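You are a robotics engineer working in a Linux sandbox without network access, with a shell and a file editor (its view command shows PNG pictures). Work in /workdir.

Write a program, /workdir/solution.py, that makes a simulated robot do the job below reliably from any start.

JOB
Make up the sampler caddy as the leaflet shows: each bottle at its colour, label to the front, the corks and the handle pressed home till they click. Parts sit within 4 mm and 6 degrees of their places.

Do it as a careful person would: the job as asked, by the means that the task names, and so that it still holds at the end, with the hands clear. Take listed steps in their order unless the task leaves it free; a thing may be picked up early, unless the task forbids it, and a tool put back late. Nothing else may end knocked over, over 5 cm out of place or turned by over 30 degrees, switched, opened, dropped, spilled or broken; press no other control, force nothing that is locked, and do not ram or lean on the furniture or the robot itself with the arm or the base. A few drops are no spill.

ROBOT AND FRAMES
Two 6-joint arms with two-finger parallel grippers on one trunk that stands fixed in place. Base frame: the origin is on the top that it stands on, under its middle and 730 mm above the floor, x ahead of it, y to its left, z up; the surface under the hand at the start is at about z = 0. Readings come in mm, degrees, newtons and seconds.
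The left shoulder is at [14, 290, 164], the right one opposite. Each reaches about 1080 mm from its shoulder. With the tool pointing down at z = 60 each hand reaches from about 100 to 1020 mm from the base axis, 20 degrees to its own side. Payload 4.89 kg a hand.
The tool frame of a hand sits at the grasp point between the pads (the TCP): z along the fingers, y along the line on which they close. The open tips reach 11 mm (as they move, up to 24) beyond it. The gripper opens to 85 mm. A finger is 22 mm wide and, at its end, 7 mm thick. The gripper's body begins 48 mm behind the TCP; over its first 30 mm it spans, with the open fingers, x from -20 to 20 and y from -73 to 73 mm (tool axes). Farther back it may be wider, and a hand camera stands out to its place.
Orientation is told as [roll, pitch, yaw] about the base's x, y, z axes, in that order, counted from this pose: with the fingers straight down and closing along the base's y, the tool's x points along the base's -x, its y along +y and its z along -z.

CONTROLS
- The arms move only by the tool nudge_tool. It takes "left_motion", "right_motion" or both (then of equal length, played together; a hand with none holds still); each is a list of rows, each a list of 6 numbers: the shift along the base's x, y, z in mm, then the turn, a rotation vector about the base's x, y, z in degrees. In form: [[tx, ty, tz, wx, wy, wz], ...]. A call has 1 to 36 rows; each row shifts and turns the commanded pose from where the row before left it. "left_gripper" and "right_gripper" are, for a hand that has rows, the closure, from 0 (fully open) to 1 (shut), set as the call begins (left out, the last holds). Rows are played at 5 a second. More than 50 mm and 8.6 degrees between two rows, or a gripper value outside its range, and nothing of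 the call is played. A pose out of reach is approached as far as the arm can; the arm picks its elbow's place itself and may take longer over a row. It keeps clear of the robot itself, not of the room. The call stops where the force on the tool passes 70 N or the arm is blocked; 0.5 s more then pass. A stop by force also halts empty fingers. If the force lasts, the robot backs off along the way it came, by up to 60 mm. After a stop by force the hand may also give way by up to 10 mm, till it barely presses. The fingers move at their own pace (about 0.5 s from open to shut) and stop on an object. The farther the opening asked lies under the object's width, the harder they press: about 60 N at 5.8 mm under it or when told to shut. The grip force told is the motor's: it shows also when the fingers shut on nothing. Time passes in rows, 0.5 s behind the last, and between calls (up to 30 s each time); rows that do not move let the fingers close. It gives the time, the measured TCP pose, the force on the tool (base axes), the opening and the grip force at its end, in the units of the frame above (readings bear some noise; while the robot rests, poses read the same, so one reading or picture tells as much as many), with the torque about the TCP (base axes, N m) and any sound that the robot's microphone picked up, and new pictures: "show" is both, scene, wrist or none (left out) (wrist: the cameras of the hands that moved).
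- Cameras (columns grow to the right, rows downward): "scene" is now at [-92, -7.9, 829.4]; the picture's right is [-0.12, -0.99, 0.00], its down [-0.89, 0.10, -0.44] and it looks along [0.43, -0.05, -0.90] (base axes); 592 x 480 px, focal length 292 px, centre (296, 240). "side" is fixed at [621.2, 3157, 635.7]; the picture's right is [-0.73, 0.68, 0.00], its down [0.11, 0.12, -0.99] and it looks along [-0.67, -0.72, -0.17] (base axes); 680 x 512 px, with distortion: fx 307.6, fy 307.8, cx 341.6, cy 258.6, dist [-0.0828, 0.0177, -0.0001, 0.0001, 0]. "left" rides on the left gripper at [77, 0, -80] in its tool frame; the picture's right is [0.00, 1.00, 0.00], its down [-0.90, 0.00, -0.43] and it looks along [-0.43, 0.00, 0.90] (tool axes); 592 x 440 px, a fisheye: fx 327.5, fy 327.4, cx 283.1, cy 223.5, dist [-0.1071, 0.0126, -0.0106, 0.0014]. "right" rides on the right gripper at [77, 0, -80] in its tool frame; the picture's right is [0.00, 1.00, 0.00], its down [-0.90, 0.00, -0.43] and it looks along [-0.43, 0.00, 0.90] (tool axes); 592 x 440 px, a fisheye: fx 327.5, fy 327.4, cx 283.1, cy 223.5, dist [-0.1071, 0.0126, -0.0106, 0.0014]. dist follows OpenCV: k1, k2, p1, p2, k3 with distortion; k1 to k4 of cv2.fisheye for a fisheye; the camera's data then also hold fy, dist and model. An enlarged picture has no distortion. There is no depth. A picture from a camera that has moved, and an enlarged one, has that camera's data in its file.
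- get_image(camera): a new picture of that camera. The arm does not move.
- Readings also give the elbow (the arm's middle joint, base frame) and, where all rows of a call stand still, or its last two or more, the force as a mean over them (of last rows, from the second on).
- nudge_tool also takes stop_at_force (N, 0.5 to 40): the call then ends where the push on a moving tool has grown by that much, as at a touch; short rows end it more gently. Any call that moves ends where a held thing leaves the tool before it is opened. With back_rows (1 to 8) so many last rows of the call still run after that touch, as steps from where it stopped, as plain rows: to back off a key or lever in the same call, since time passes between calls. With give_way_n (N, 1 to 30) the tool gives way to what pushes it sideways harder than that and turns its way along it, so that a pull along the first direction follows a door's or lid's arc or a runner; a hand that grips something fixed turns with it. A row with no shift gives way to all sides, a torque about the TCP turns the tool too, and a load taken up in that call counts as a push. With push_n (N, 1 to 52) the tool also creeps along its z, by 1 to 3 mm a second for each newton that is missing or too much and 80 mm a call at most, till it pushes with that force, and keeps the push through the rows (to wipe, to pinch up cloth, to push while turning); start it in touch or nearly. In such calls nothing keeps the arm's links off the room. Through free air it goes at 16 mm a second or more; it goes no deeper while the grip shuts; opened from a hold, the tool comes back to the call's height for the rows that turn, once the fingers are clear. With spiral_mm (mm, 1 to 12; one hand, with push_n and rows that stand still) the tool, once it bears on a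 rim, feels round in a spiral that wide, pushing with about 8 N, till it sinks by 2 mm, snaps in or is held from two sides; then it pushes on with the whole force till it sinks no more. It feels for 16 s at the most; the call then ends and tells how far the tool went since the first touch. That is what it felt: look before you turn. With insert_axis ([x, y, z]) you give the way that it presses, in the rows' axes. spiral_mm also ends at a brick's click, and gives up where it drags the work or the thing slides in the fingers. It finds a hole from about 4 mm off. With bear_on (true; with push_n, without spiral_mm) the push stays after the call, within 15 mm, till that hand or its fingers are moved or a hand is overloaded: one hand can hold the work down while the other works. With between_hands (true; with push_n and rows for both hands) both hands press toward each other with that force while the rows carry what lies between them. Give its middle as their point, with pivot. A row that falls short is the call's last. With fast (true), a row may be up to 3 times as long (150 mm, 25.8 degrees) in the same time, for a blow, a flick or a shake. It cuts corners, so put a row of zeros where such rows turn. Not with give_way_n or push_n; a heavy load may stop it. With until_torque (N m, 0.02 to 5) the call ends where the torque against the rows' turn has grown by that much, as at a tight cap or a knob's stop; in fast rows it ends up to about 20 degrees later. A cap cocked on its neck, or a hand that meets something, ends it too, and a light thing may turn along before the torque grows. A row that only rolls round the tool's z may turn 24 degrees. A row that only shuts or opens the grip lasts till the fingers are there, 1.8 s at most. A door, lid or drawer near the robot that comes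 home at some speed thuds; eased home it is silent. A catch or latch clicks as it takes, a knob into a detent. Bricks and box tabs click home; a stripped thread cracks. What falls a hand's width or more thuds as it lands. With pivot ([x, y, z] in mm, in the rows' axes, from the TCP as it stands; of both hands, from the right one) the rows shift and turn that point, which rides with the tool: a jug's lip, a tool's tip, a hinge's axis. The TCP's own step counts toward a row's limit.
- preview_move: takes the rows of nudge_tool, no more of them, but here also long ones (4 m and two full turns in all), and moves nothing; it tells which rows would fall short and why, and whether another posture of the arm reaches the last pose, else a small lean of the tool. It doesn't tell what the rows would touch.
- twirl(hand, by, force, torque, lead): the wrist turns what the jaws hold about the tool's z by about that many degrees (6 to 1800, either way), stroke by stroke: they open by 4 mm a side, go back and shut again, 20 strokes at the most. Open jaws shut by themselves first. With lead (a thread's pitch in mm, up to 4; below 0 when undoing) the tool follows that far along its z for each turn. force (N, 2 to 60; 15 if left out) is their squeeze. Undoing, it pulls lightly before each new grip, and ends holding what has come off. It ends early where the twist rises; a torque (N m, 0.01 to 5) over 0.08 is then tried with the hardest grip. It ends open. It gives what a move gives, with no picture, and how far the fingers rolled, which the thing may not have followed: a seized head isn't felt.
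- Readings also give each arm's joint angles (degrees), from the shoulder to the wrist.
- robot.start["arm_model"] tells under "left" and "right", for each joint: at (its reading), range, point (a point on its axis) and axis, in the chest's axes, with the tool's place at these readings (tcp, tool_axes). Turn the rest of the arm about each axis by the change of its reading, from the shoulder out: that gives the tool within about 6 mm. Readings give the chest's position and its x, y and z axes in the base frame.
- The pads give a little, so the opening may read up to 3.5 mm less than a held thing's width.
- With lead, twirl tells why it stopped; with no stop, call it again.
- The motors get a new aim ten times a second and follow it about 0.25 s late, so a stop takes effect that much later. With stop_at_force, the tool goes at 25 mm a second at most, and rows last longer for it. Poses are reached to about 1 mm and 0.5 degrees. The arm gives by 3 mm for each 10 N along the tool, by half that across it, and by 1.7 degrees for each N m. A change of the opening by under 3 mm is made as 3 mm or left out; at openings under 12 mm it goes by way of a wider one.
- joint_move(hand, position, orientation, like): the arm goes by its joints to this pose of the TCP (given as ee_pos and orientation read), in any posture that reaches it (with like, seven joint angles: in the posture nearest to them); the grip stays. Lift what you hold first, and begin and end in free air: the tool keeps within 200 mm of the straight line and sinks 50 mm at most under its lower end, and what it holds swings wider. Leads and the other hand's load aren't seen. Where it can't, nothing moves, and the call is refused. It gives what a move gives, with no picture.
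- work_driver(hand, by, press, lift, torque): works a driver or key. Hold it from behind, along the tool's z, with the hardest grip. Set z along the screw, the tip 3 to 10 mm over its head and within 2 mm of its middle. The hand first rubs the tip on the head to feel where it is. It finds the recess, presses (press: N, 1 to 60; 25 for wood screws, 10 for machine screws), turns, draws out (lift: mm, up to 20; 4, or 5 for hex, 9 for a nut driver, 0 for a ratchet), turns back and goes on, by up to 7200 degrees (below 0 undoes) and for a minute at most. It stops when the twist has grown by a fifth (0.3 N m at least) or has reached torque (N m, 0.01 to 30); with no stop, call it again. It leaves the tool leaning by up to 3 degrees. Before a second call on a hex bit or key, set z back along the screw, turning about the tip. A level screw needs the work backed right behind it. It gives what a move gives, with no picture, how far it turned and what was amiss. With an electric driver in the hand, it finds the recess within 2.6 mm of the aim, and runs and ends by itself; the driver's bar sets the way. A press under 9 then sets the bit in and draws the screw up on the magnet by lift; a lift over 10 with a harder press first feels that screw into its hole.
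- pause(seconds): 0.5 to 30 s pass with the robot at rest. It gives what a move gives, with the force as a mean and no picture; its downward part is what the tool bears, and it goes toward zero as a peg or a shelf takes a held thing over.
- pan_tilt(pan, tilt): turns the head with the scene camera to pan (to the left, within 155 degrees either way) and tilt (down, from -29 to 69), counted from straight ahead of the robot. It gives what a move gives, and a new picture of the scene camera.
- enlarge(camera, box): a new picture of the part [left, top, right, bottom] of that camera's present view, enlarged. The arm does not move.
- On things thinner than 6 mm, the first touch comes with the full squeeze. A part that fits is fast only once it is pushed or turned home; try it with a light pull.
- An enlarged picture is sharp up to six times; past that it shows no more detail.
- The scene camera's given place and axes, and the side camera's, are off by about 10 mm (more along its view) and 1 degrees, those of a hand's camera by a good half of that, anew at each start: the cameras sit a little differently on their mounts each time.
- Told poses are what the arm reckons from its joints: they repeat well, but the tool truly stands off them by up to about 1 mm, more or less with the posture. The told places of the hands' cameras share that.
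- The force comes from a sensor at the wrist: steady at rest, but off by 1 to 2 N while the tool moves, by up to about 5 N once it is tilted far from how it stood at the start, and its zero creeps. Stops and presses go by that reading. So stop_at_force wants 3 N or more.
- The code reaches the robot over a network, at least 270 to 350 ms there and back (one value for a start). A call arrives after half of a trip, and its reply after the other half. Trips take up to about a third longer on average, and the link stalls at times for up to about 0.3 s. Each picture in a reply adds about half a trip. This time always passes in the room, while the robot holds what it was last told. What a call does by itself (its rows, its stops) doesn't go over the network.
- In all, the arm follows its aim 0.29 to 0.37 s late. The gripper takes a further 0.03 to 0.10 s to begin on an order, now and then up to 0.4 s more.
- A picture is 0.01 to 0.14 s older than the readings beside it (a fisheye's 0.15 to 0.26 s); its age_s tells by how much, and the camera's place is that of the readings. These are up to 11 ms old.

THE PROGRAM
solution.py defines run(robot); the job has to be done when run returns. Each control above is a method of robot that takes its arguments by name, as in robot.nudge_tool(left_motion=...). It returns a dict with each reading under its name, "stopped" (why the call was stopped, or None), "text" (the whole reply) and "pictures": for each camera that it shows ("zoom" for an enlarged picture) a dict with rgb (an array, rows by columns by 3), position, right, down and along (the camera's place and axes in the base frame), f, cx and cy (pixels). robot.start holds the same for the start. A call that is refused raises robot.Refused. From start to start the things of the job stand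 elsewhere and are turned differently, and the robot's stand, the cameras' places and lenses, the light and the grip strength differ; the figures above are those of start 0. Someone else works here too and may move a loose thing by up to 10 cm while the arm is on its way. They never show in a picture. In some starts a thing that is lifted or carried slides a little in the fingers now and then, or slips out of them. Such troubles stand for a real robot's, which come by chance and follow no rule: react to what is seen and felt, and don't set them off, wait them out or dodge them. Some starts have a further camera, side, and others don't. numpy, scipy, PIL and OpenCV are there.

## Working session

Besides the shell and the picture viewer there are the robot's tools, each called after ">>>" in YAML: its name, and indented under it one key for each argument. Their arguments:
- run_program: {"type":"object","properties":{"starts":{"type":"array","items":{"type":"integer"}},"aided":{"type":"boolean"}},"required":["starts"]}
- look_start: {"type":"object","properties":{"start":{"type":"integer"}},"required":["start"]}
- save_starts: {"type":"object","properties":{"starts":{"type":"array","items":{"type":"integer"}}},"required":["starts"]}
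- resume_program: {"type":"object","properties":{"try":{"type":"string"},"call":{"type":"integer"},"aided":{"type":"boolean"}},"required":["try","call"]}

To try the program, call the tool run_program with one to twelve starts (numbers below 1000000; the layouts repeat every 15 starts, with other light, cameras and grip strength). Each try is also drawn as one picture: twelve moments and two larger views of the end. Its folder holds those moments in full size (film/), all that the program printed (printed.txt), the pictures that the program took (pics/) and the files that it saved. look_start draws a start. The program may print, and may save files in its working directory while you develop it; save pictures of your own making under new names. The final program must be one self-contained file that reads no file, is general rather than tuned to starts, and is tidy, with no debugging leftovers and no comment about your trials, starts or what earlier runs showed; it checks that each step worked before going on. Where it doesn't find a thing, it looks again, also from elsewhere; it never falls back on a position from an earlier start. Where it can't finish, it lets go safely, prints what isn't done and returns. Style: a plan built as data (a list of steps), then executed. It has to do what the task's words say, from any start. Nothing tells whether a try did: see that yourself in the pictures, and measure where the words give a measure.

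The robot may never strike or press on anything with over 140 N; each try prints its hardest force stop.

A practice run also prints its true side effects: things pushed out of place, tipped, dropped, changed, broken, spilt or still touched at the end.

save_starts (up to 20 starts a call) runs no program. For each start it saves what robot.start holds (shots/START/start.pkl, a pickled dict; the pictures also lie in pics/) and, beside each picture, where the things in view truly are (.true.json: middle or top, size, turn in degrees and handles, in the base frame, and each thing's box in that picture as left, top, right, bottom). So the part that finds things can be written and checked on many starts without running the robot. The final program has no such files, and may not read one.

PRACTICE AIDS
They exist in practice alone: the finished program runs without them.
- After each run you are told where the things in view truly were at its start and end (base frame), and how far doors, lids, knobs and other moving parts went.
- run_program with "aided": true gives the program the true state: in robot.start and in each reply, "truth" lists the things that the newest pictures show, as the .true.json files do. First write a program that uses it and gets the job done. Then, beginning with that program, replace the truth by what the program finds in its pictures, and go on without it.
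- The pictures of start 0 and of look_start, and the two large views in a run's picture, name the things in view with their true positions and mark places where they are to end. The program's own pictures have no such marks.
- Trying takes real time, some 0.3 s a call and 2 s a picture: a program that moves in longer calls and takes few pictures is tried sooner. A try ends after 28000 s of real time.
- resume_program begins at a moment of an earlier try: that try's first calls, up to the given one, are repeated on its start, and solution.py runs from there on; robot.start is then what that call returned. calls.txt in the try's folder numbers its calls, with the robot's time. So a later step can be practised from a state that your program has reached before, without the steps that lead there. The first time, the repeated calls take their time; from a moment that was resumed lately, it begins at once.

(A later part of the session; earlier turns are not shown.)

```bash
cd /workdir && cat src/30_parts.py src/40_hand.py
```

```text
# ---------------------------------------------------------------- the parts (origin under the middle, front to -y)

PITCH, FLOOR, WALL, POST, PIN_X = 47.1, 8.0, 44.8, 112.0, 100.65
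BOTTLE_HEIGHT, SHOULDER, YOKE_THICK, STEM, PIN, BOARD = 135.0, 88.0, 5.8, 14.7, 19.5, 8.0
CELLS = [k * PITCH for k in (-1.5, -0.5, 0.5, 1.5)]


def caddy_shape():
    shape = Shape(6)
    length, width, inner, gap, groove, depth = 109.5, 29.95, 91.8, 21.4, 3.12, 3.4
    for k in (-1, 1):
        shape.path([(k * length, -width, POST), (k * length, width, POST),
                    (k * inner, width, POST), (k * inner, -width, POST)], closed=True)
        shape.ring((k * PIN_X, 0, POST), 4.63, count=12)
        shape.solid((k * inner, -width, 0), (k * length, width, POST))
        shape.solid((-inner, k * (gap + depth), 0), (inner, k * width, WALL))
        shape.line((k * length, -width, 3), (k * length, width, 3))
        shape.line((-length, k * width, 3), (length, k * width, 3))
        shape.line((k * inner, -gap, FLOOR), (k * inner, gap, FLOOR))
        shape.line((-inner, k * width, WALL), (inner, k * width, WALL))
        for j in (-1, 1):
            shape.line((k * length, j * width, 3), (k * length, j * width, POST))
            shape.line((k * inner, j * width, WALL), (k * inner, j * width, POST))
        ends = [-inner, -PITCH - groove, -PITCH + groove, -groove, groove, PITCH - groove, PITCH + groove, inner]
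        for a, b in zip(ends[::2], ends[1::2]):
            shape.line((a, k * gap, WALL), (b, k * gap, WALL))
            shape.line((a, k * gap, FLOOR), (b, k * gap, FLOOR))
            shape.solid((a, k * gap, 0), (b, k * width, WALL))
        for x in (-PITCH, 0, PITCH):
            shape.path([(x - groove, k * gap, WALL), (x - groove, k * (gap + depth), WALL),
                        (x + groove, k * (gap + depth), WALL), (x + groove, k * gap, WALL)])
    shape.solid((-inner, -width, 0), (inner, width, FLOOR))
    return shape


def divider_shape():
    shape = Shape(6, 1)
    shape.box((-2.43, -23.6, 1.5), (2.43, 23.6, 58.5), 0.3)
    for k in (-1, 1):
        shape.line((-2.2, k * 22.3, 58.5), (2.2, k * 22.3, 58.5), facing=(0, k, 0))
    shape.solid((-2.4, -23.5, 3), (2.4, 23.5, 58.4))
    return shape


def bottle_shape():
    shape = Shape(6, fringe=6)
    shape.box((-17.4, -17.4, 6), (17.4, 17.4, SHOULDER), 2, above=20)
    shape.box((-20.1, -20.1, 0), (20.1, 20.1, 90), 4.5, above=20)
    shape.solid((-16.9, -16.9, 6), (16.9, 16.9, 87.5))
    shape.rod((0, 0, 103), (0, 0, 133), 10.5, solid=False)
    shape.ring((0, 0, BOTTLE_HEIGHT + 0.2), 8.45, count=16)
    shape.ring((0, 0, BOTTLE_HEIGHT + 0.2), 9.0, count=16)
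    shape.spacing = 3
    for x in (-15, 15):
        shape.line((x, -20.4, 41.4), (x, -20.4, 83.2), facing=-EY)
    for z in (41.4, 46.3, 74.3, 83.2):
        shape.line((-15, -20.4, z), (15, -20.4, z), facing=-EY)
    return shape


def yoke_shape():
    shape = Shape(8)
    shape.box((-109.5, -21, 0), (109.5, 21, YOKE_THICK), 0.3)
    shape.solid((-109.5, -21, 0), (109.5, 21, YOKE_THICK))
    for x in CELLS:
        shape.ring((x, 0, YOKE_THICK), 12.25)
    for k in (-1, 1):
        shape.ring((k * PIN_X, 0, YOKE_THICK), 5.5, count=12)
    return shape


def cork_shape():
    shape = Shape(4)
    shape.ring((0, 0, 27), 13.4, count=24)
    shape.ring((0, 0, 26), 14.4, count=24)
    shape.ring((0, 0, STEM), 14.4, count=24)
    shape.rod((0, 0, STEM), (0, 0, 26), 14.4)
    shape.rod((0, 0, 2), (0, 0, STEM), 7)
    return shape


def handle_shape():
    shape, height, bend = Shape(6), 94.5, 16
    shape.rod((-41, 0, height), (41, 0, height), 9.9)
    for k in (-1, 1):
        shape.ring((k * 45.15, 0, height), 7.4, axis=EX, count=12)
        shape.rod((k * 47, 0, height), (k * (PIN_X - bend), 0, height), 3.85)
        arc = [(k * (PIN_X - bend + bend * np.sin(a)), 0, height - bend + bend * np.cos(a))
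               for a in np.linspace(0, np.pi / 2, 5)]
        for a, b in zip(arc, arc[1:]):
            shape.rod(a, b, 3.85)
        shape.rod((k * PIN_X, 0, PIN + 8), (k * PIN_X, 0, height - bend), 3.85)
        shape.rod((k * PIN_X, 0, 4), (k * PIN_X, 0, PIN), 3.9)
        shape.rod((k * PIN_X, 0, PIN), (k * PIN_X, 0, PIN + 4.8), 7.95)
        shape.ring((k * PIN_X, 0, PIN + 4.8), 7.95, count=40)
    return shape


def lattice(xs, ys, zs):
    return np.array(list(itertools.product(xs, ys, zs)), float)


def rolled(axis, angle, height):
    """A stance: turned about the middle of the foot, which ends up at this height."""
    return frame((0, 0, height), turn(axis, angle))


@dataclass(eq=False)
class Kind:
    """What all parts of one kind share, in a part's own frame."""
    shape: Shape
    height: float
    cores: np.ndarray         # points that show its colour
    low_cores: tuple = ()     # more of them, that show when it has fallen
    laid_out: float = 0.0     # the height of its foot in its rack or on its board
    racked: float = 0.0       # how much of it its rack hides
    prints: tuple = ()        # patches of its front, each in another colour than the next
    sides: tuple = ()         # turns that bring another side, alike but for the print, to the front
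    symmetry: tuple = (0,)    # turns that leave it the same
    reversible: bool = False  # whether it is the same upside down
    entry: float = 0.0        # the height over the table at which it enters its seat
    grip: tuple = ()          # standing: its width, the height of the finger tips, the tool's yaws
    pinches: tuple = ()       # fallen: the closing line, its width, a point and how far the tips go beyond that
    halfway: tuple = ()       # sets of stances in which it can be left on its way to standing, the nearest first

    def __post_init__(self):
        self.middle = np.array([0, 0, self.height / 2])
        self.lever = np.linalg.norm(self.shape.points - self.middle, axis=1).max()
        self.flips = [np.eye(4), rolled(EX, 180, self.height)][:1 + self.reversible]


AROUND = tuple(range(0, 360, 30))
CADDY = Kind(caddy_shape(), POST, lattice((-104, -97, 97, 104), (-25.5, 25.5), (POST,)), sides=(0, 180),
             prints=[lattice((x - 12, x + 12), (-30,), (19, 24, 29)) for x in CELLS])
DIVIDER = Kind(divider_shape(), 58.0, lattice((0,), (-18, 0, 18), (55,)), laid_out=BOARD, racked=16.0,
               symmetry=(0, 180), reversible=True, entry=WALL, grip=(5.0, 45.0, (90, -90)),
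               pinches=[(EX, 5.0, (0, 0, 29), -13), (EY, 48.0, (0, 0, 15), 12), (EY, 48.0, (0, 0, 43), 12),
                        (EZ, 58.0, (0, -12, 29), 12), (EZ, 58.0, (0, 12, 29), 12)],
               halfway=[[rolled(axis, angle, height) for angle in (-90, 90)] for axis, height in ((EX, 24), (EY, 2.5))])
BOTTLE = Kind(bottle_shape(), BOTTLE_HEIGHT, lattice((-13, 13), (-13, -6, 6, 13), (82,)), laid_out=BOARD,
              low_cores=lattice((-10, 10), (-10, 10), (16, 34)), sides=(0, 90, 180, 270), entry=66.0,
              grip=(21.0, 107.0, (90, 70, 110, 45, 135)),
              prints=[lattice((-10, 0, 10), (-20.4,), (78, 79.5)), lattice((-11, 11), (-20.4,), (57, 63, 69)),
                      lattice((-2, 0, 2), (-20.4,), (60, 62, 64))],
              pinches=[(turn(EZ, spin) @ axis, width, (0, 0, z), 12) for axis in (EX, EY)
                       for spin, width, z in ((0, 40.2, 65), (0, 40.2, 45), (45, 52.0, 45), (45, 21.0, 118))],
              halfway=[[rolled(axis, angle, 20.1) for axis in (EX, EY) for angle in (-90, 90)]])
YOKE = Kind(yoke_shape(), YOKE_THICK, lattice((-90, -PITCH, 0, PITCH, 90), (-14, 0, 14), (YOKE_THICK,)), laid_out=16.0,
            symmetry=(0, 180), reversible=True, entry=FLOOR + BOTTLE_HEIGHT, grip=(42.0, -3.0, (0, 180)),
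            pinches=[(EY, 42.0, (0, 0, 3), 6)])
CORK = Kind(cork_shape(), 27.0, lattice((-7, 7), (-7, 7), (24,)), laid_out=9.3, racked=STEM - 0.5,
            symmetry=AROUND, entry=FLOOR + BOTTLE_HEIGHT, grip=(28.6, STEM + 1.5, AROUND),
            pinches=[(turn(EZ, spin) @ EX, 28.6, (0, 0, 24), 6) for spin in range(0, 180, 15)],
            halfway=[[rolled(turn(EZ, spin) @ EX, 90, 14.4) for spin in AROUND]])
HANDLE = Kind(handle_shape(), 104.5, lattice((-38, -19, 0, 19, 38), (0,), (90.5, 98.5)), laid_out=8.5, racked=PIN - 0.5,
              symmetry=(0, 180), entry=POST + YOKE_THICK, grip=(19.8, 82.5, (0, 180)),
              pinches=[(EY, 19.8, (0, 0, 94.5), 12), (EX, 7.7, (-PIN_X, 0, 62), 10), (EX, 7.7, (PIN_X, 0, 62), 10)],
              halfway=[[rolled(EX, angle, 9) for angle in (-90, 90)]])

# name: kind, count, palest and deepest shade as (red - green, yellow - blue) in log units against the table
KIT = {
    "caddy": (CADDY, 1, (-0.2, -0.55), (-0.9, -1.42)),
    "yoke": (YOKE, 1, (0.14, 0.85), (0.19, 1.5)),
    "handle": (HANDLE, 1, (0.2, 0.19), (0.48, 0.66)),
    "lemon bottle": (BOTTLE, 1, (0.01, 0.2), (0.03, 0.9)),
    "pistachio bottle": (BOTTLE, 1, (-0.05, 0.11), (-0.16, 0.33)),
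    "aniseed bottle": (BOTTLE, 1, (-0.12, -0.12), (-0.65, -0.58)),
    "melon bottle": (BOTTLE, 1, (0.22, 0.32), (0.5, 0.98)),
    "cork": (CORK, 4, (0.15, 0.12), (0.4, 0.48)),
    "divider": (DIVIDER, 3, (0.12, 0.27), (0.29, 0.6)),
}


class Part(Body):
    """A part at rest (fits turn it about level axes), held, or in its seat (a pose in the caddy's frame)."""

    def __init__(self, name, pose):
        self.name, self.kind = name, KIT[name][0]
        super().__init__(self.kind.shape)
        self.seat, self.home, self.width, self.missing, self.clicked = None, pose, 0.0, False, False
        self.blank, self.taken = bool(self.kind.sides), None
        self.rest(pose)

    def rest(self, pose):
        """Take on this pose, the right way up."""
        kind = self.kind
        pose = max((pose @ flip for flip in kind.flips), key=lambda flipped: flipped[2, 2])
        self.pose, self.pivot = pose, frame(kind.middle, pose[:3, :3].T @ on_table(pose)[:3, :3])
        self.sunk = kind.racked * (self.stands() and abs(pose[2, 3] - kind.laid_out) < 3)

    def levelled(self):
        """Its pose, made level if it is nearly so."""
        if angle_between(self.pose[:3, 2], EZ) > 150 / self.kind.lever:
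            return self.pose
        return frame(self.middle() - self.kind.middle, on_table(self.pose)[:3, :3])

    def hold(self, hand, pose):
        """From now on the pose counts from this hand's tool frame, and fits turn it about the pads' middle."""
        self.hand, self.pose, self.pivot, self.sunk = hand, pose, inverse(pose) @ frame((0, 0, 12)), 0.0
        hand.load = self

    def slid(self):
        """How much lower the held part seems to hang than when it was taken."""
        return max(0, (self.taken - self.pose)[:3, 3] @ self.hand.pose[2, :3])

    def leave(self, pose):
        self.hand.load = None
        self.hand, self.pose, self.pivot = None, pose, np.eye(4)

    def world(self):
        return self.pose if self.hand is None else self.hand.pose @ self.pose

    def points(self):
        return apply(self.world(), self.shape.points)

    def middle(self):
        return apply(self.world(), self.kind.middle)

    def ground(self):
        """How low the fingers may go beside it."""
        return min(self.pose[2, 3], BOARD) + 0.8 if self.stands() else self.points()[:, 2].min()

    def stands(self):
        return self.world()[2, 2] > 0.9


# ---------------------------------------------------------------- the arms

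UPPER_ARM, FOREARM, SIDE_OFFSET, WRIST_LINK, TOOL_LENGTH = 425.0, 392.0, 134.0, 100.0, 242.0
FULL_SPAN, FULL_OPENING, CLEAR_HEIGHT, OVER_LEAFLET = 806.0, 85.0, 172.0, 280.0
SHOULDER_REACH, SHOULDER_WIDTH, UNDER_SHOULDER, WRIST_RADIUS = 222.0, 72.0, 95.0, 75.0
LONGEST_ROW, LEAST_REACH = (49.5, 8.5), 50.0
TO_LEAFLET, TO_WALL, TO_SIDE_WALL = 170.0, 300.0, 555.0
HAND_CORNERS = np.vstack([lattice((-11, 11), (-20, 20), (24,)), lattice((-45, 102), (-45, 45), (-60, -115))])


class Fault(Exception):
    """Something went wrong that another try may mend."""


def between(a, b, share):
    axes = Rotation.from_rotvec(share * Rotation.from_matrix(b[:3, :3] @ a[:3, :3].T).as_rotvec()).as_matrix()
    return frame(a[:3, 3] + share * (b[:3, 3] - a[:3, 3]), axes @ a[:3, :3])


def row(a, b):
    return np.r_[b[:3, 3] - a[:3, 3], Rotation.from_matrix(b[:3, :3] @ a[:3, :3].T).as_rotvec(degrees=True)]


def apart(a, b):
    """Distance and angle between two poses."""
    step = row(a, b)
    return np.linalg.norm(step[:3]), np.linalg.norm(step[3:])


def in_steps(start, end, step, angle):
    """Evenly spaced poses up to end, no farther apart than step (mm) and angle."""
    count = int(np.max(np.divide(apart(start, end), (step, angle)))) + 1
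    return [between(start, end, (k + 1) / count) for k in range(count)]


def other_side(hypotenuse, side):
    return np.sqrt(max(hypotenuse ** 2 - side ** 2, 1))


def paced(curve, step):
    """Poses along curve(0..1), one a row, that start and end gently."""
    shares = np.linspace(0, 1, 31)
    poses = [curve(share) for share in shares]
    lengths = np.r_[0, np.cumsum([np.max(np.divide(apart(a, b), (step, 7.5))) for a, b in zip(poses, poses[1:])])]
    if lengths[-1] < 1e-3:
        return []
    speeds = [0.4, 0.45, 0.15] if lengths[-1] < 1 else [0.3, 0.7] + [1] * int(lengths[-1] - 1) + [0.7, 0.35, 0.1, 0]
    if sum(speeds) < lengths[-1]:
        speeds.insert(2, 1)
    return [curve(np.interp(at, lengths, shares)) for at in np.cumsum(speeds) / sum(speeds) * lengths[-1]]


def line(start, end, step):
    return paced(lambda share: between(start, end, share), step)


class Hand:
    """An arm with its gripper and camera. A posture is azimuth, reach, TCP height, pitch, roll and spin."""

    def __init__(self, robot, name):
        self.robot, self.name, self.side = robot, name, 1 if name == "left" else -1
        self.elbow_back, self.elbow_out, self.handicap = (120, 180, 0) if name == "left" else (15, 55, 6)
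        self.base = np.add(robot.start["chest position"], robot.start["arm_model"][name]["point"][0])
        self.lens, self.mount = Lens(robot.start["pictures"][name]), Body()
        self.calibrated, self.white = False, np.zeros(2)
        self.heard, self.load, self.clearance = [], None, CLEAR_HEIGHT
        self.room, self.swing_limit = frame((300, 0, 0)), 10.0
        self.ready = self.pose_at(np.array([-5.0 * self.side, 385, 520, 0, 0, 0]))
        self.stowed = self.pose_at(np.array([-45.0 * self.side, 150, 1030, -90, 45 * self.side, 0]))
        self.read(robot.start)
        self.aim = self.pose

    def read(self, reply):
        axes = Rotation.from_euler("xyz", reply[self.name + "_orientation"], degrees=True).as_matrix() @ DOWN
        self.pose = frame(reply[self.name + "_ee_pos"], axes)
        self.opening, self.force = reply[self.name + "_width"], np.array(reply[self.name + "_wrist_force"])
        self.reply = reply
        self.heard += [str(reply["heard"])] if reply.get("heard") else []

    def heard_click(self):
        return any("snap" in sound or "click" in sound for sound in self.heard)

    def posture(self, pose):
        wrist = pose[:3, 3] - TOOL_LENGTH * pose[:3, 2] - self.base
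        reach = other_side(np.linalg.norm(wrist[:2]), SIDE_OFFSET)
        azimuth = heading(wrist) + self.side * heading((reach, SIDE_OFFSET))
        angles = Rotation.from_matrix(turn(EZ, -azimuth) @ pose[:3, :3] @ DOWN).as_euler("YXZ", degrees=True)
        return np.r_[azimuth, reach, pose[2, 3], angles]

    def pose_at(self, posture):
        swing = turn(EZ, posture[0])
        axes = swing @ Rotation.from_euler("YXZ", posture[3:], degrees=True).as_matrix() @ DOWN
        position = self.base + swing @ (posture[1], -self.side * SIDE_OFFSET, 0) + TOOL_LENGTH * axes[:, 2]
        return frame(np.r_[position[:2], posture[2]], axes)

    def forearm_end(self, posture):
        """Where the forearm ends, outward and upward from the shoulder."""
        pitch, roll = np.radians(posture[3:5])
        height = posture[2] + TOOL_LENGTH * np.cos(pitch) * np.cos(roll) - self.base[2]
        return np.array([posture[1] - WRIST_LINK * np.cos(pitch), height + WRIST_LINK * np.sin(pitch)])

    def wrist_points(self, pose):
        """Points along the housings that lie across the forearm's end."""
        posture = self.posture(pose)
        outward, upward = self.forearm_end(posture)
        across = lattice((outward,), np.linspace(0, -self.side * SIDE_OFFSET, 4), (upward,))
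        return self.base + across @ turn(EZ, posture[0]).T

    def most_back(self, azimuth):
        """How far the elbow may lie behind the shoulder before it nears what is beside the robot."""
        return min(self.elbow_out / max(-self.side * np.sin(np.radians(azimuth)), 0.01), UPPER_ARM)

    def strain(self, pose):
        """A cost for poses that stretch or crowd the arm, or bring it near to the room, the leaflet or a bottle."""
        posture = self.posture(pose)
        end = self.forearm_end(posture)
        span = np.linalg.norm(end)
        if not 170 < span < FULL_SPAN - 3 or abs(posture[5]) > 165 or abs(posture[4]) > 55 or abs(posture[0]) > 150:
            return np.inf
        bend = np.arccos((UPPER_ARM ** 2 + span ** 2 - FOREARM ** 2) / (2 * UPPER_ARM * span))
        slope = np.radians(heading(end)) + bend
        back = max(0, -UPPER_ARM * np.cos(slope))
        if back > self.most_back(posture[0]) or posture[1] < LEAST_REACH:
            return np.inf
        tool = (apply(pose, [(0, 0, -60), (0, 0, -150), (0, 0, -TOOL_LENGTH), (65, 0, -85)]) - self.base)
        tool = tool @ turn(EZ, posture[0]) + (0, self.side * SIDE_OFFSET, 0)
        upper_arm = np.array([np.cos(slope), 0, np.sin(slope)])
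        gaps = np.linalg.norm(tool - np.outer(np.clip(tool @ upper_arm, 0, UPPER_ARM), upper_arm), axis=1)
        joints = [apply(pose, (0, 0, -TOOL_LENGTH - 50)), self.base + turn(EZ, posture[0]) @ (end[0], 0, end[1])]
        depth, leftward, height = apply(inverse(self.room), np.vstack([joints, apply(pose, HAND_CORNERS)])).T
        excess = [(back - 120) / self.elbow_back, (span - 785) / 25, (145 - gaps.min()) / 15,
                  (abs(posture[5]) - 150) / 12, self.side * posture[0] - self.swing_limit,
                  (depth.max() - TO_WALL) / 7, (-leftward.min() - TO_SIDE_WALL) / 7,
                  (np.minimum(1.5 * (depth - TO_LEAFLET), OVER_LEAFLET) - height).max() / 20]
        return float(np.square(np.maximum(excess, 0)).sum())

    def keep_clear_of(self, points):
        """The shoulder juts out on the inner side: it may swing outward only till it nears one of these points."""
        offsets = (points[points[:, 2] > UNDER_SHOULDER] - self.base) @ (1, self.side * 1j, 0)
        offsets = offsets[np.abs(offsets) < SHOULDER_REACH]
        limits = np.angle(offsets) + np.arccos(np.minimum(SHOULDER_WIDTH / np.abs(offsets), 1))
        self.swing_limit = np.degrees(limits.min(initial=np.pi / 2))

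    def leg(self, start, end):
        """A curve between two postures: a chord that neither nears the base nor leaves the arm's reach."""
        ends = [posture[1] * np.exp(1j * np.radians(posture[0])) for posture in (start, end)]

        def curve(share):
            posture, point = start + share * (end - start), ends[0] + share * (ends[1] - ends[0])
            posture[:2] = np.angle(point, deg=True), max(abs(point), min(start[1], end[1]))
            outward, upward = self.forearm_end(posture)
            back = self.most_back(posture[0])
            nearest = other_side(FOREARM, upward - other_side(UPPER_ARM, back)) - back
            posture[1] += np.clip(outward, nearest, other_side(FULL_SPAN - 3, upward)) - outward
            return self.pose_at(posture)
        return curve

    def safe_height(self, pose, load=None):
        """The TCP's height at which the hand, so turned, and its load (points, tool frame) pass over all parts."""
        if load is None:
            load = np.zeros((1, 3)) if self.load is None else apply(self.load.pose, self.load.shape.points)
        under_wrist = self.wrist_points(pose)[0, 2] - WRIST_RADIUS - pose[2, 3]
        return self.clearance - min((np.vstack([HAND_CORNERS, load]) @ pose[2, :3]).min(), under_wrist)

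    def route(self, start, target, load=None):
        """Poses, one a row: up, across and down."""
        distance, angle = apart(start, target)
        if distance < 25 and angle < 20:
            return line(start, target, 30) + [target]
        height = max(max(self.safe_height(pose, load), min(pose[2, 3], OVER_LEAFLET)) for pose in (start, target))
        first, last = self.posture(start), self.posture(target)
        stops = [first] + [np.r_[p[:2], max(p[2], height), p[3:]] for p in (first, last)] + [last]
        return [pose for a, b in zip(stops, stops[1:]) for pose in paced(self.leg(a, b), 42)] or [target]

    def rows(self, poses):
        return {self.name + "_motion": [row(a, b).tolist() for a, b in zip([self.aim] + poses, poses)]}

    def reaches(self, poses):
        """Ask the robot whether it can follow these poses."""
        poses = [poses[k] for k in np.unique(np.linspace(0, len(poses) - 1, 36).round().astype(int))]
        try:
            text = self.robot.preview_move(**self.rows(poses))["text"]
            if "every row is in reach" not in text: print('   PREVIEW', text[:330].replace(chr(10), ' '))  # dev
            return "every row is in reach" in text
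        except self.robot.Refused:
            return False

    def play(self, poses, opening=None, **options):
        """Drive the tool through poses, one a row. False if it did not get to the last."""
        if opening is not None:
            options[self.name + "_gripper"] = float(np.clip(1 - opening / FULL_OPENING, 0, 1))
        poses = [pose for a, b in zip([self.aim] + poses, poses) for pose in in_steps(a, b, *LONGEST_ROW)]
        for first in range(0, len(poses), 36):
            chunk = poses[first:first + 36]
            self.read(self.robot.nudge_tool(**self.rows(chunk), **options))
            note_call(self, chunk, options)  # dev
            distance, angle = apart(self.pose, chunk[-1])
            self.aim = self.pose if self.reply["stopped"] or distance > 1.3 or angle > 0.8 else chunk[-1]
            if self.reply["stopped"] or distance > 8:
                return False
        return True

    def fingers(self, opening):
        self.play([self.aim], opening)

    def move(self, target, step=30, opening=None):
        return self.play(line(self.aim, target, step) + [target], opening)

    def creep(self, stages, force):
        """Go through (pose, mm a row) stages. False if the tool met something on the way."""
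        poses = [self.aim]
        for target, step in stages:
            poses += in_steps(poses[-1], target, step, 2)
        return self.play(poses[1:], stop_at_force=force)

    def push(self, force, rows, **options):
        """Bear down with this force. The arm gives under it, so its aim ends up below the tool."""
        self.play([self.aim] * rows, push_n=force, insert_axis=[0, 0, -1], **options)
        self.aim = shifted(self.pose, (0, 0, 0 if self.reply["stopped"] else -0.3 * max(self.force[2], 0)))

    def settle(self, target):
        """Go to a pose close by as exactly as the arm can."""
        for _ in range(3):
            self.move(target)
            error = np.abs(row(self.pose, target))
            if error[:2].max() < 0.65 and error[2] < 1.5 and error[3:].max() < 0.45:
                return
            self.aim = self.pose

    def rise(self, distance):
        self.move(shifted(self.aim, (0, 0, max(distance, 0))), 10)

    def travel(self, target, opening=None, lift=0):
        """Go to a pose over the tops of the parts, after easing straight up by lift."""
        if opening is not None and opening > self.opening + 3 and self.aim[2, 3] < self.safe_height(self.aim) - 15:
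            self.travel(shifted(self.aim, (0, 0, self.safe_height(self.aim) - self.aim[2, 3])))
        start = shifted(self.aim, (0, 0, lift))
        if not self.play(line(self.aim, start, 10)[:-3] + self.route(start, target), opening):
            raise Fault(f"the {self.name} hand did not get through: {self.reply['stopped']}")

    def travel_to_any(self, poses, opening=None, lift=0):
        """Go to the first of these poses that the robot says it can reach, from here or else from the ready pose."""
        poses = [pose for pose in poses if self.strain(pose) < np.inf]
        for pose in poses:
            if self.reaches(self.route(shifted(self.aim, (0, 0, lift)), pose)):
                return self.travel(pose, opening, lift)
        if not poses or not self.get_ready(lift):
            raise Fault(f"the {self.name} hand cannot get there")
        return self.travel_to_any(poses, opening)

    def get_ready(self, lift=0):
        """Go to the pose from which all ways are open. False if the hand is there already."""
        if apart(self.aim, self.ready)[0] < 10:
            return False
        self.travel(self.ready, lift=lift)
        return True

    def approach(self, target, opening=None, lift=0):
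        """Travel to above a pose and feel the way down to it. False if something is in the way."""
        drop = max(0, self.safe_height(target) - target[2, 3])
        self.travel(shifted(target, (0, 0, drop)), opening, lift)
        return drop == 0 or self.creep([(target, 5), (target, 5)], 5)

    def look(self, points=None, margin=12):
        """A picture, enlarged round these points (base frame) if they leave room for that."""
        box = None
        if points is not None:
            pixels = self.lens.pixels(apply(inverse(self.pose @ CAMERA @ self.mount.pose), points))
            pixels = np.clip(pixels, 0, self.lens.size - 1)
            half = max(np.ptp(pixels, axis=0).max() / 2 + margin, 50)
            if half < 190:
                middle = np.clip((pixels.min(0) + pixels.max(0)) / 2, half, self.lens.size - 1 - half)
                box = [int(v) for v in np.r_[middle - half, middle + half]]
        if box is None:
            picture = self.robot.get_image(camera=self.name)
        else:
            picture = self.robot.enlarge(camera=self.name, box=box)
        view = View(picture["pictures"]["zoom" if box else self.name], self)
        note_view(view, picture)  # dev
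        return view
```

```bash
cd /workdir && cat src/50_find.py src/52_hunt.py
```

```text
# ---------------------------------------------------------------- finding parts

CELL, BURNT_OUT = 2.0, 250
BARE_TABLE = ((-0.01, -0.04), (0.02, 0.06))


def chroma(logs):
    red, green, blue = np.moveaxis(logs, -1, 0)
    return np.stack([red - green, (red + green) / 2 - blue], -1)


def hue(shade):
    """Grows from red by way of yellow and green to blue."""
    return heading(shade) % 360


def shades_of(view):
    """The picture's colours apart from their brightness; a burnt-out channel is brighter than it reads."""
    levels = cv2.GaussianBlur(view.rgb, (0, 0), 1).astype(np.float32)
    return chroma(np.log(levels + 4 + 4 * np.maximum(levels - BURNT_OUT, 0)))


def white_of(views):
    """A camera's colour cast: the commonest shade near grey, which is the table's."""
    shades, white = np.vstack([shades_of(view)[20:280:3, 60:530:3].reshape(-1, 2) for view in views]), np.zeros(2)
    for radius in (0.25, 0.2, 0.15, 0.1, 0.1, 0.1):
        distances = np.linalg.norm(shades - white, axis=1)
        white = np.median(shades[distances <= max(radius, distances.min())], axis=0)
    return white


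def likeness(shades, tint):
    """From 0 to 1, how near white-balanced shades are to those between a tint's palest and deepest."""
    (pale, deep), shades = np.multiply(tint, (2, 1)), shades * (2, 1)
    share = np.clip((shades - pale) @ (deep - pale) / np.square(deep - pale).sum(), 0, 1)
    nearest = pale + share[..., None] * (deep - pale)
    miss = np.linalg.norm(shades - nearest, axis=-1) / (0.035 + 0.065 * np.linalg.norm(nearest, axis=-1))
    return (1 / (1 + miss ** 4)).astype(np.float32)


def edge_field(image):
    """Complex numbers: their angle is twice that of the edge's normal, their size is its distinctness."""
    slope = cv2.Scharr(image, -1, 1, 0, scale=1 / 32) + 1j * cv2.Scharr(image, -1, 0, 1, scale=1 / 32)
    return np.square(slope).sum(2) / (np.square(np.abs(slope)).sum(2) + 0.04 ** 2)


def ridges(image):
    slopes = [cv2.Scharr(image, -1, *order, scale=100).astype(np.int16) for order in ((1, 0), (0, 1))]
    return cv2.Canny(*slopes, 25, 50, L2gradient=True) > 0


def uncovered(view):
    """A mask of the pixels that show the room rather than the gripper."""
    mask = view.lens.inside(np.dstack(np.meshgrid(*map(np.arange, view.lens.size))), 6).astype(np.float32)
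    back = inverse(CAMERA @ view.mount.pose)
    for low, high in view.gripper.boxes:
        corners = view.lens.pixels(apply(back, lattice(*zip(low - 2, high + 2))))
        cv2.fillConvexPoly(mask, cv2.convexHull(np.clip(corners, -3000, 3000).astype(np.int32)), 0)
    return mask


class TopView:
    """Whole pictures merged into maps of level planes; only what lies in such a plane is sharp in its map."""

    def __init__(self, views, low, high):
        self.views, self.low = views, np.array(low, float)
        xs, ys = (np.arange(a, b, 5 * CELL) + 2 * CELL for a, b in zip(low, high))
        self.grid = lattice(xs, ys, (0,)).reshape(len(xs), len(ys), 3)
        self.masks = [uncovered(view) for view in views]
        self.shades = np.array([shades_of(view) for view in views]) - white_of(views)

    def merge(self, height, images, convert):
        total, weights = 0, 0.03
        for view, mask, image in zip(self.views, self.masks, images):
            local = apply(inverse(view.camera()), self.grid + height * EZ)
            steep = ((view.camera()[2, 3] - height) / np.linalg.norm(local, axis=2)) ** 3
            maps = cv2.resize(np.dstack([view.lens.pixels(local), steep]), None, fx=5, fy=5)
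            weight = view.sample(mask, maps[..., :2]) * maps[..., 2]
            total, weights = total + weight * convert(view.sample(image, maps[..., :2])), weights + weight
        return np.pad((total / weights)[1:-1, 1:-1], 1)

    def paint(self, height, tint):
        return self.merge(height, likeness(self.shades, tint), lambda image: image)

    def edges(self, height):
        return self.merge(height, [view.log for view in self.views], edge_field)

    def bare_spots(self):
        bare = cv2.blur(self.paint(0, BARE_TABLE), (41, 41))[::20, ::20]
        return self.low + np.argwhere(bare > 0.8) * 20 * CELL

    def candidates(self, name, count):
        """The likeliest poses, well apart, of a part that stands as it was laid out, each with its score."""
        def gather(image, cells, offsets):
            steps = np.rint(offsets[:, :2] / CELL).astype(int)
            return image[tuple(np.clip(cells[:, k, None] + steps[:, k], 0, image.shape[k] - 1) for k in (0, 1))]

        kind, _, *tint = KIT[name]
        stance = frame(kind.laid_out * EZ + kind.cores[0] * (-1, -1, 0))
        shape, eye = kind.shape, kind.cores[0] + 5000 * EZ
        points, spans = shape.outline(eye), unit(shape.spans)
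        level = ~shape.hides(eye, points) & (np.abs(spans[:, 2]) < 0.4) & ~shape.facing.any(1)
        level &= points[:, 2] >= kind.racked
        points, spans, cores = apply(stance, points[level]), spans[level], apply(stance, kind.cores)
        storeys = np.round(points[:, 2] / 8)
        layers = [(self.edges(points[layer, 2].mean()), points[layer], spans[layer])
                  for layer in storeys == np.unique(storeys)[:, None] if layer.mean() > 0.08]
        paint = self.paint(cores[:, 2].mean(), tint)
        cells = np.argwhere(cv2.dilate(paint, np.ones((5, 5))) > 0.4)
        best, turns = np.zeros(len(cells)), np.zeros(len(cells))
        for yaw in np.arange(0, 180, np.degrees(3.5 / np.abs(points[:, :2]).max())):
            axes = turn(EZ, yaw).T
            colour = gather(paint, cells, cores @ axes).mean(1)
            good = np.flatnonzero(colour > 0.3)
            score = sum((gather(field, cells[good], at @ axes) @ np.conj(np.square(along @ axes @ (1, -1j, 0)))).real
                        for field, at, along in layers)
            score *= np.minimum(colour[good], 0.8) / sum(len(at) for _, at, _ in layers)
            turns[good[score > best[good]]] = yaw
            best[good] = np.maximum(best[good], score)
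        middles, found = cells @ (CELL, CELL * 1j) + stance[:2, 3] @ (1, 1j) * np.exp(1j * np.radians(turns)), []
        while len(found) < count and best.max(initial=0) > 0.08:
            k = best.argmax()
            found.append((best[k], upright(*(self.low + cells[k] * CELL), 0, turns[k]) @ stance))
            best[np.abs(middles - middles[k]) < 12] = 0
        return found


def tint_shown(view, part, others):
    """How well the picture has the part's colour where the part should be; 1 if it tells nothing of that."""
    cores = apply(view.place(part), part.kind.cores)
    pixels = view.lens.pixels(cores)
    pixels = pixels[view.clear(cores, others, part) & (view.sample(view.rgb, pixels).max(1) < BURNT_OUT)]
    if not len(pixels):
        return 1.0
    shades = view.sample(shades_of(view), pixels) - view.hand.white
    return float(likeness(shades, KIT[part.name][2:]).mean())


def print_detail(sight, part, side, others):
    """Pixels for each mm of this side's print; 0 if it is turned away or hidden."""
    place, points = sight.place(part) @ upright(0, 0, 0, side), np.vstack(part.kind.prints)
    ray = inverse(place)[:3, 3] - points.mean(0)
    if -unit(ray)[1] < 0.2 or not sight.clear(apply(place, points), others, part).all():
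        return 0.0
    return -unit(ray)[1] * sight.lens.focal[0] / np.linalg.norm(ray)


def print_colours(view, part, side):
    patches = [apply(view.place(part) @ upright(0, 0, 0, side), patch) for patch in part.kind.prints]
    return np.array([view.sample(view.log, view.lens.pixels(patch)).mean(0) for patch in patches])


def print_contrast(view, part, side):
    return float(np.linalg.norm(np.diff(print_colours(view, part, side), axis=0), axis=1).min())


def bottle_spin(view, bottle):
    """By how much a held bottle is turned about its axis from its pose, going by its shoulder's front edge."""
    strip = lattice(np.linspace(-14, 14, 29), np.arange(-20.5, -14, 0.12), (SHOULDER,)).reshape(29, -1, 3)
    strip = strip[view.clear(apply(view.place(bottle), strip[:, 27]))]
    if len(strip) < 15:
        return 0.0
    spins, sharpness = np.arange(-15, 15.1, 0.5), []
    for spin in spins:
        image = view.sample(view.log, view.lens.pixels(apply(view.place(bottle) @ upright(0, 0, 0, spin), strip)))
        sharpness.append(np.square(np.diff(image.mean(0), axis=0)).sum())
    spin = spins[np.argmax(sharpness)]
    return spin if abs(spin) > 1.2 and max(sharpness) > 2.6 * np.median(sharpness) else 0.0


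class Hunt:
    """Finds a part that may lie anyhow: many random poses are scored against the pictures, and the best bred on."""

    def __init__(self, views, name):
        self.views, self.random = views, np.random.default_rng(0)
        self.kind, _, *tint = KIT[name]
        shape, middle = self.kind.shape, self.kind.middle
        plain = np.flatnonzero(~shape.facing.any(1))
        some = plain[np.linspace(0, len(plain) - 1, 36).astype(int)]
        self.points = (shape.points + shape.corners * shape.radii[:, None] - middle)[some]
        self.spans, self.radii = unit(shape.spans[some]), (shape.radii * ~shape.corners.any(1))[some]
        self.cores = np.vstack([self.kind.cores, *self.kind.low_cores]) - middle
        self.masks = [uncovered(view) for view in views]
        self.paints = np.multiply([likeness(shades_of(view) - view.hand.white, tint) for view in views], self.masks)
        self.fields = np.multiply([edge_field(view.log) * ridges(view.log) for view in views], self.masks)

    @staticmethod
    def lookup(image, pixels):
        return image[np.clip(pixels.imag, 0, len(image) - 1).astype(int),
                     np.clip(pixels.real, 0, image.shape[1] - 1).astype(int)]

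    @staticmethod
    def project(view, axes, middles, points):
        """Where these points of each pose lie in the picture, as complex numbers, and how many pixels a mm is."""
        back = inverse(view.camera())
        local = (points @ (back[:3, :3] @ axes).transpose(0, 2, 1) + apply(back, middles)[:, None]).astype(np.float32)
        return (view.lens.pixels(local) + 0.5) @ (1, 1j), view.lens.focal[0] / np.maximum(local[..., 2], 50)

    def colour(self, axes, middles, points):
        """For each pose, how well these points show the part's colour, and in how many pictures they lie."""
        paint, count = 0, 0
        for view, image, mask in zip(self.views, self.paints, self.masks):
            pixels = self.project(view, axes, middles, points)[0]
            paint, count = paint + self.lookup(image, pixels).mean(1), count + self.lookup(mask, pixels).mean(1)
        return paint / np.maximum(count, 3), np.maximum(count, 3)

    def scores(self, axes, middles, blur=1.0, stride=1):
        """How well the pictures show the part's edges, to within blur (mm), and its colour."""
        total, chunks = np.zeros(len(axes)), np.array_split(np.arange(len(axes)), len(axes) // 2000 + 1)
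        points, spans, radii = self.points[::stride], self.spans[::stride], self.radii[::stride]
        for view, field in zip(self.views, self.fields):
            sigma = max(1, blur * view.lens.focal[0] / view.camera()[2, 3])
            field = cv2.GaussianBlur(np.dstack([field.real, field.imag]), (0, 0), sigma) @ (1, 1j) * 2.5 * sigma
            field /= np.maximum(np.abs(field), 1)
            for some in chunks:
                pixels, scale = self.project(view, axes[some], middles[some], points)
                along = self.project(view, axes[some], middles[some], points + spans)[0] - pixels
                normals = 1j * along / (np.abs(along) + 1e-6)
                total[some] += (self.lookup(field, pixels + normals * radii * scale) * normals.conj() ** 2).real.mean(1)
        colour, count = np.hstack([self.colour(axes[some], middles[some], self.cores) for some in chunks])
        sunk = np.maximum(0, -2 - middles[:, 2] - (axes[:, 2] @ self.points.T).min(1))
        return total / count * np.minimum(colour + 0.15, 0.8) - 0.02 * sunk

    def guesses(self, low, high, count):
        """Poses that are about square to the table or lean about a level edge, and have the colour in place."""
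        random, n = self.random, 12 * count
        lean = np.where(random.random(n) < 0.5, random.normal(0, 3, n), random.uniform(-45, 45, n))
        turns = Rotation.from_euler("xz", np.c_[lean, random.uniform(0, 360, n)], degrees=True)
        axes = turns.as_matrix() @ Rotation.create_group("O").as_matrix()[random.integers(24, size=n)]
        ground = random.uniform(0, np.where(random.random(n) < 0.8, 25, 150))
        middles = np.c_[random.uniform(low, high, (n, 2)), ground - (axes[:, 2] @ self.points.T).min(1)]
        best = np.argsort(-self.colour(axes, middles, self.cores[[0, -1]])[0].clip(0, 0.7) - 0.1 * random.random(n))
        return axes[best[:count]], middles[best[:count]]

    @staticmethod
    def distinct(axes, middles, scores, cell, count):
        """The best poses, no two of which have their middles in the same cell."""
        order = np.argsort(-scores)
        first = np.unique(np.floor(middles[order] / cell), axis=0, return_index=True)[1]
        best = order[np.sort(first)[:count]]
        return axes[best], middles[best]

    def candidates(self, low, high, count):
        """The likeliest poses within these bounds."""
        size, rounds = 2 + self.kind.lever / 20, 2 + int(np.prod(np.subtract(high, low)) / 22000)
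        axes, middles = map(np.concatenate, zip(*[self.guesses(low, high, 15000) for _ in range(rounds)]))
        scores = self.scores(axes, middles, size, 2)
        for share, kept, brood in ((1, 2500, 16), (0.7, 800, 30), (0.45, 300, 60), (0.3, 100, 120), (0.18, 60, 150)):
            axes, middles = self.distinct(axes, middles, scores, 2 * size, kept)
            steps = self.random.normal(0, share * size, (len(axes), brood, 6)) * (np.arange(brood) > 0)[:, None]
            steps, parents = steps.reshape(-1, 6), np.repeat(np.arange(len(axes)), brood)
            axes = Rotation.from_rotvec(steps[:, 3:] * 1.3 / self.kind.lever).as_matrix() @ axes[parents]
            middles = middles[parents] + steps[:, :3]
            scores = self.scores(axes, middles, max(share * size, 1))
            best = scores.reshape(-1, brood).argmax(1) + np.arange(0, len(scores), brood)
            axes, middles, scores = axes[best], middles[best], scores[best]
        return [frame(middle - turned @ self.kind.middle, turned)
                for turned, middle in zip(*self.distinct(axes, middles, scores, 3 * size, count))]
```

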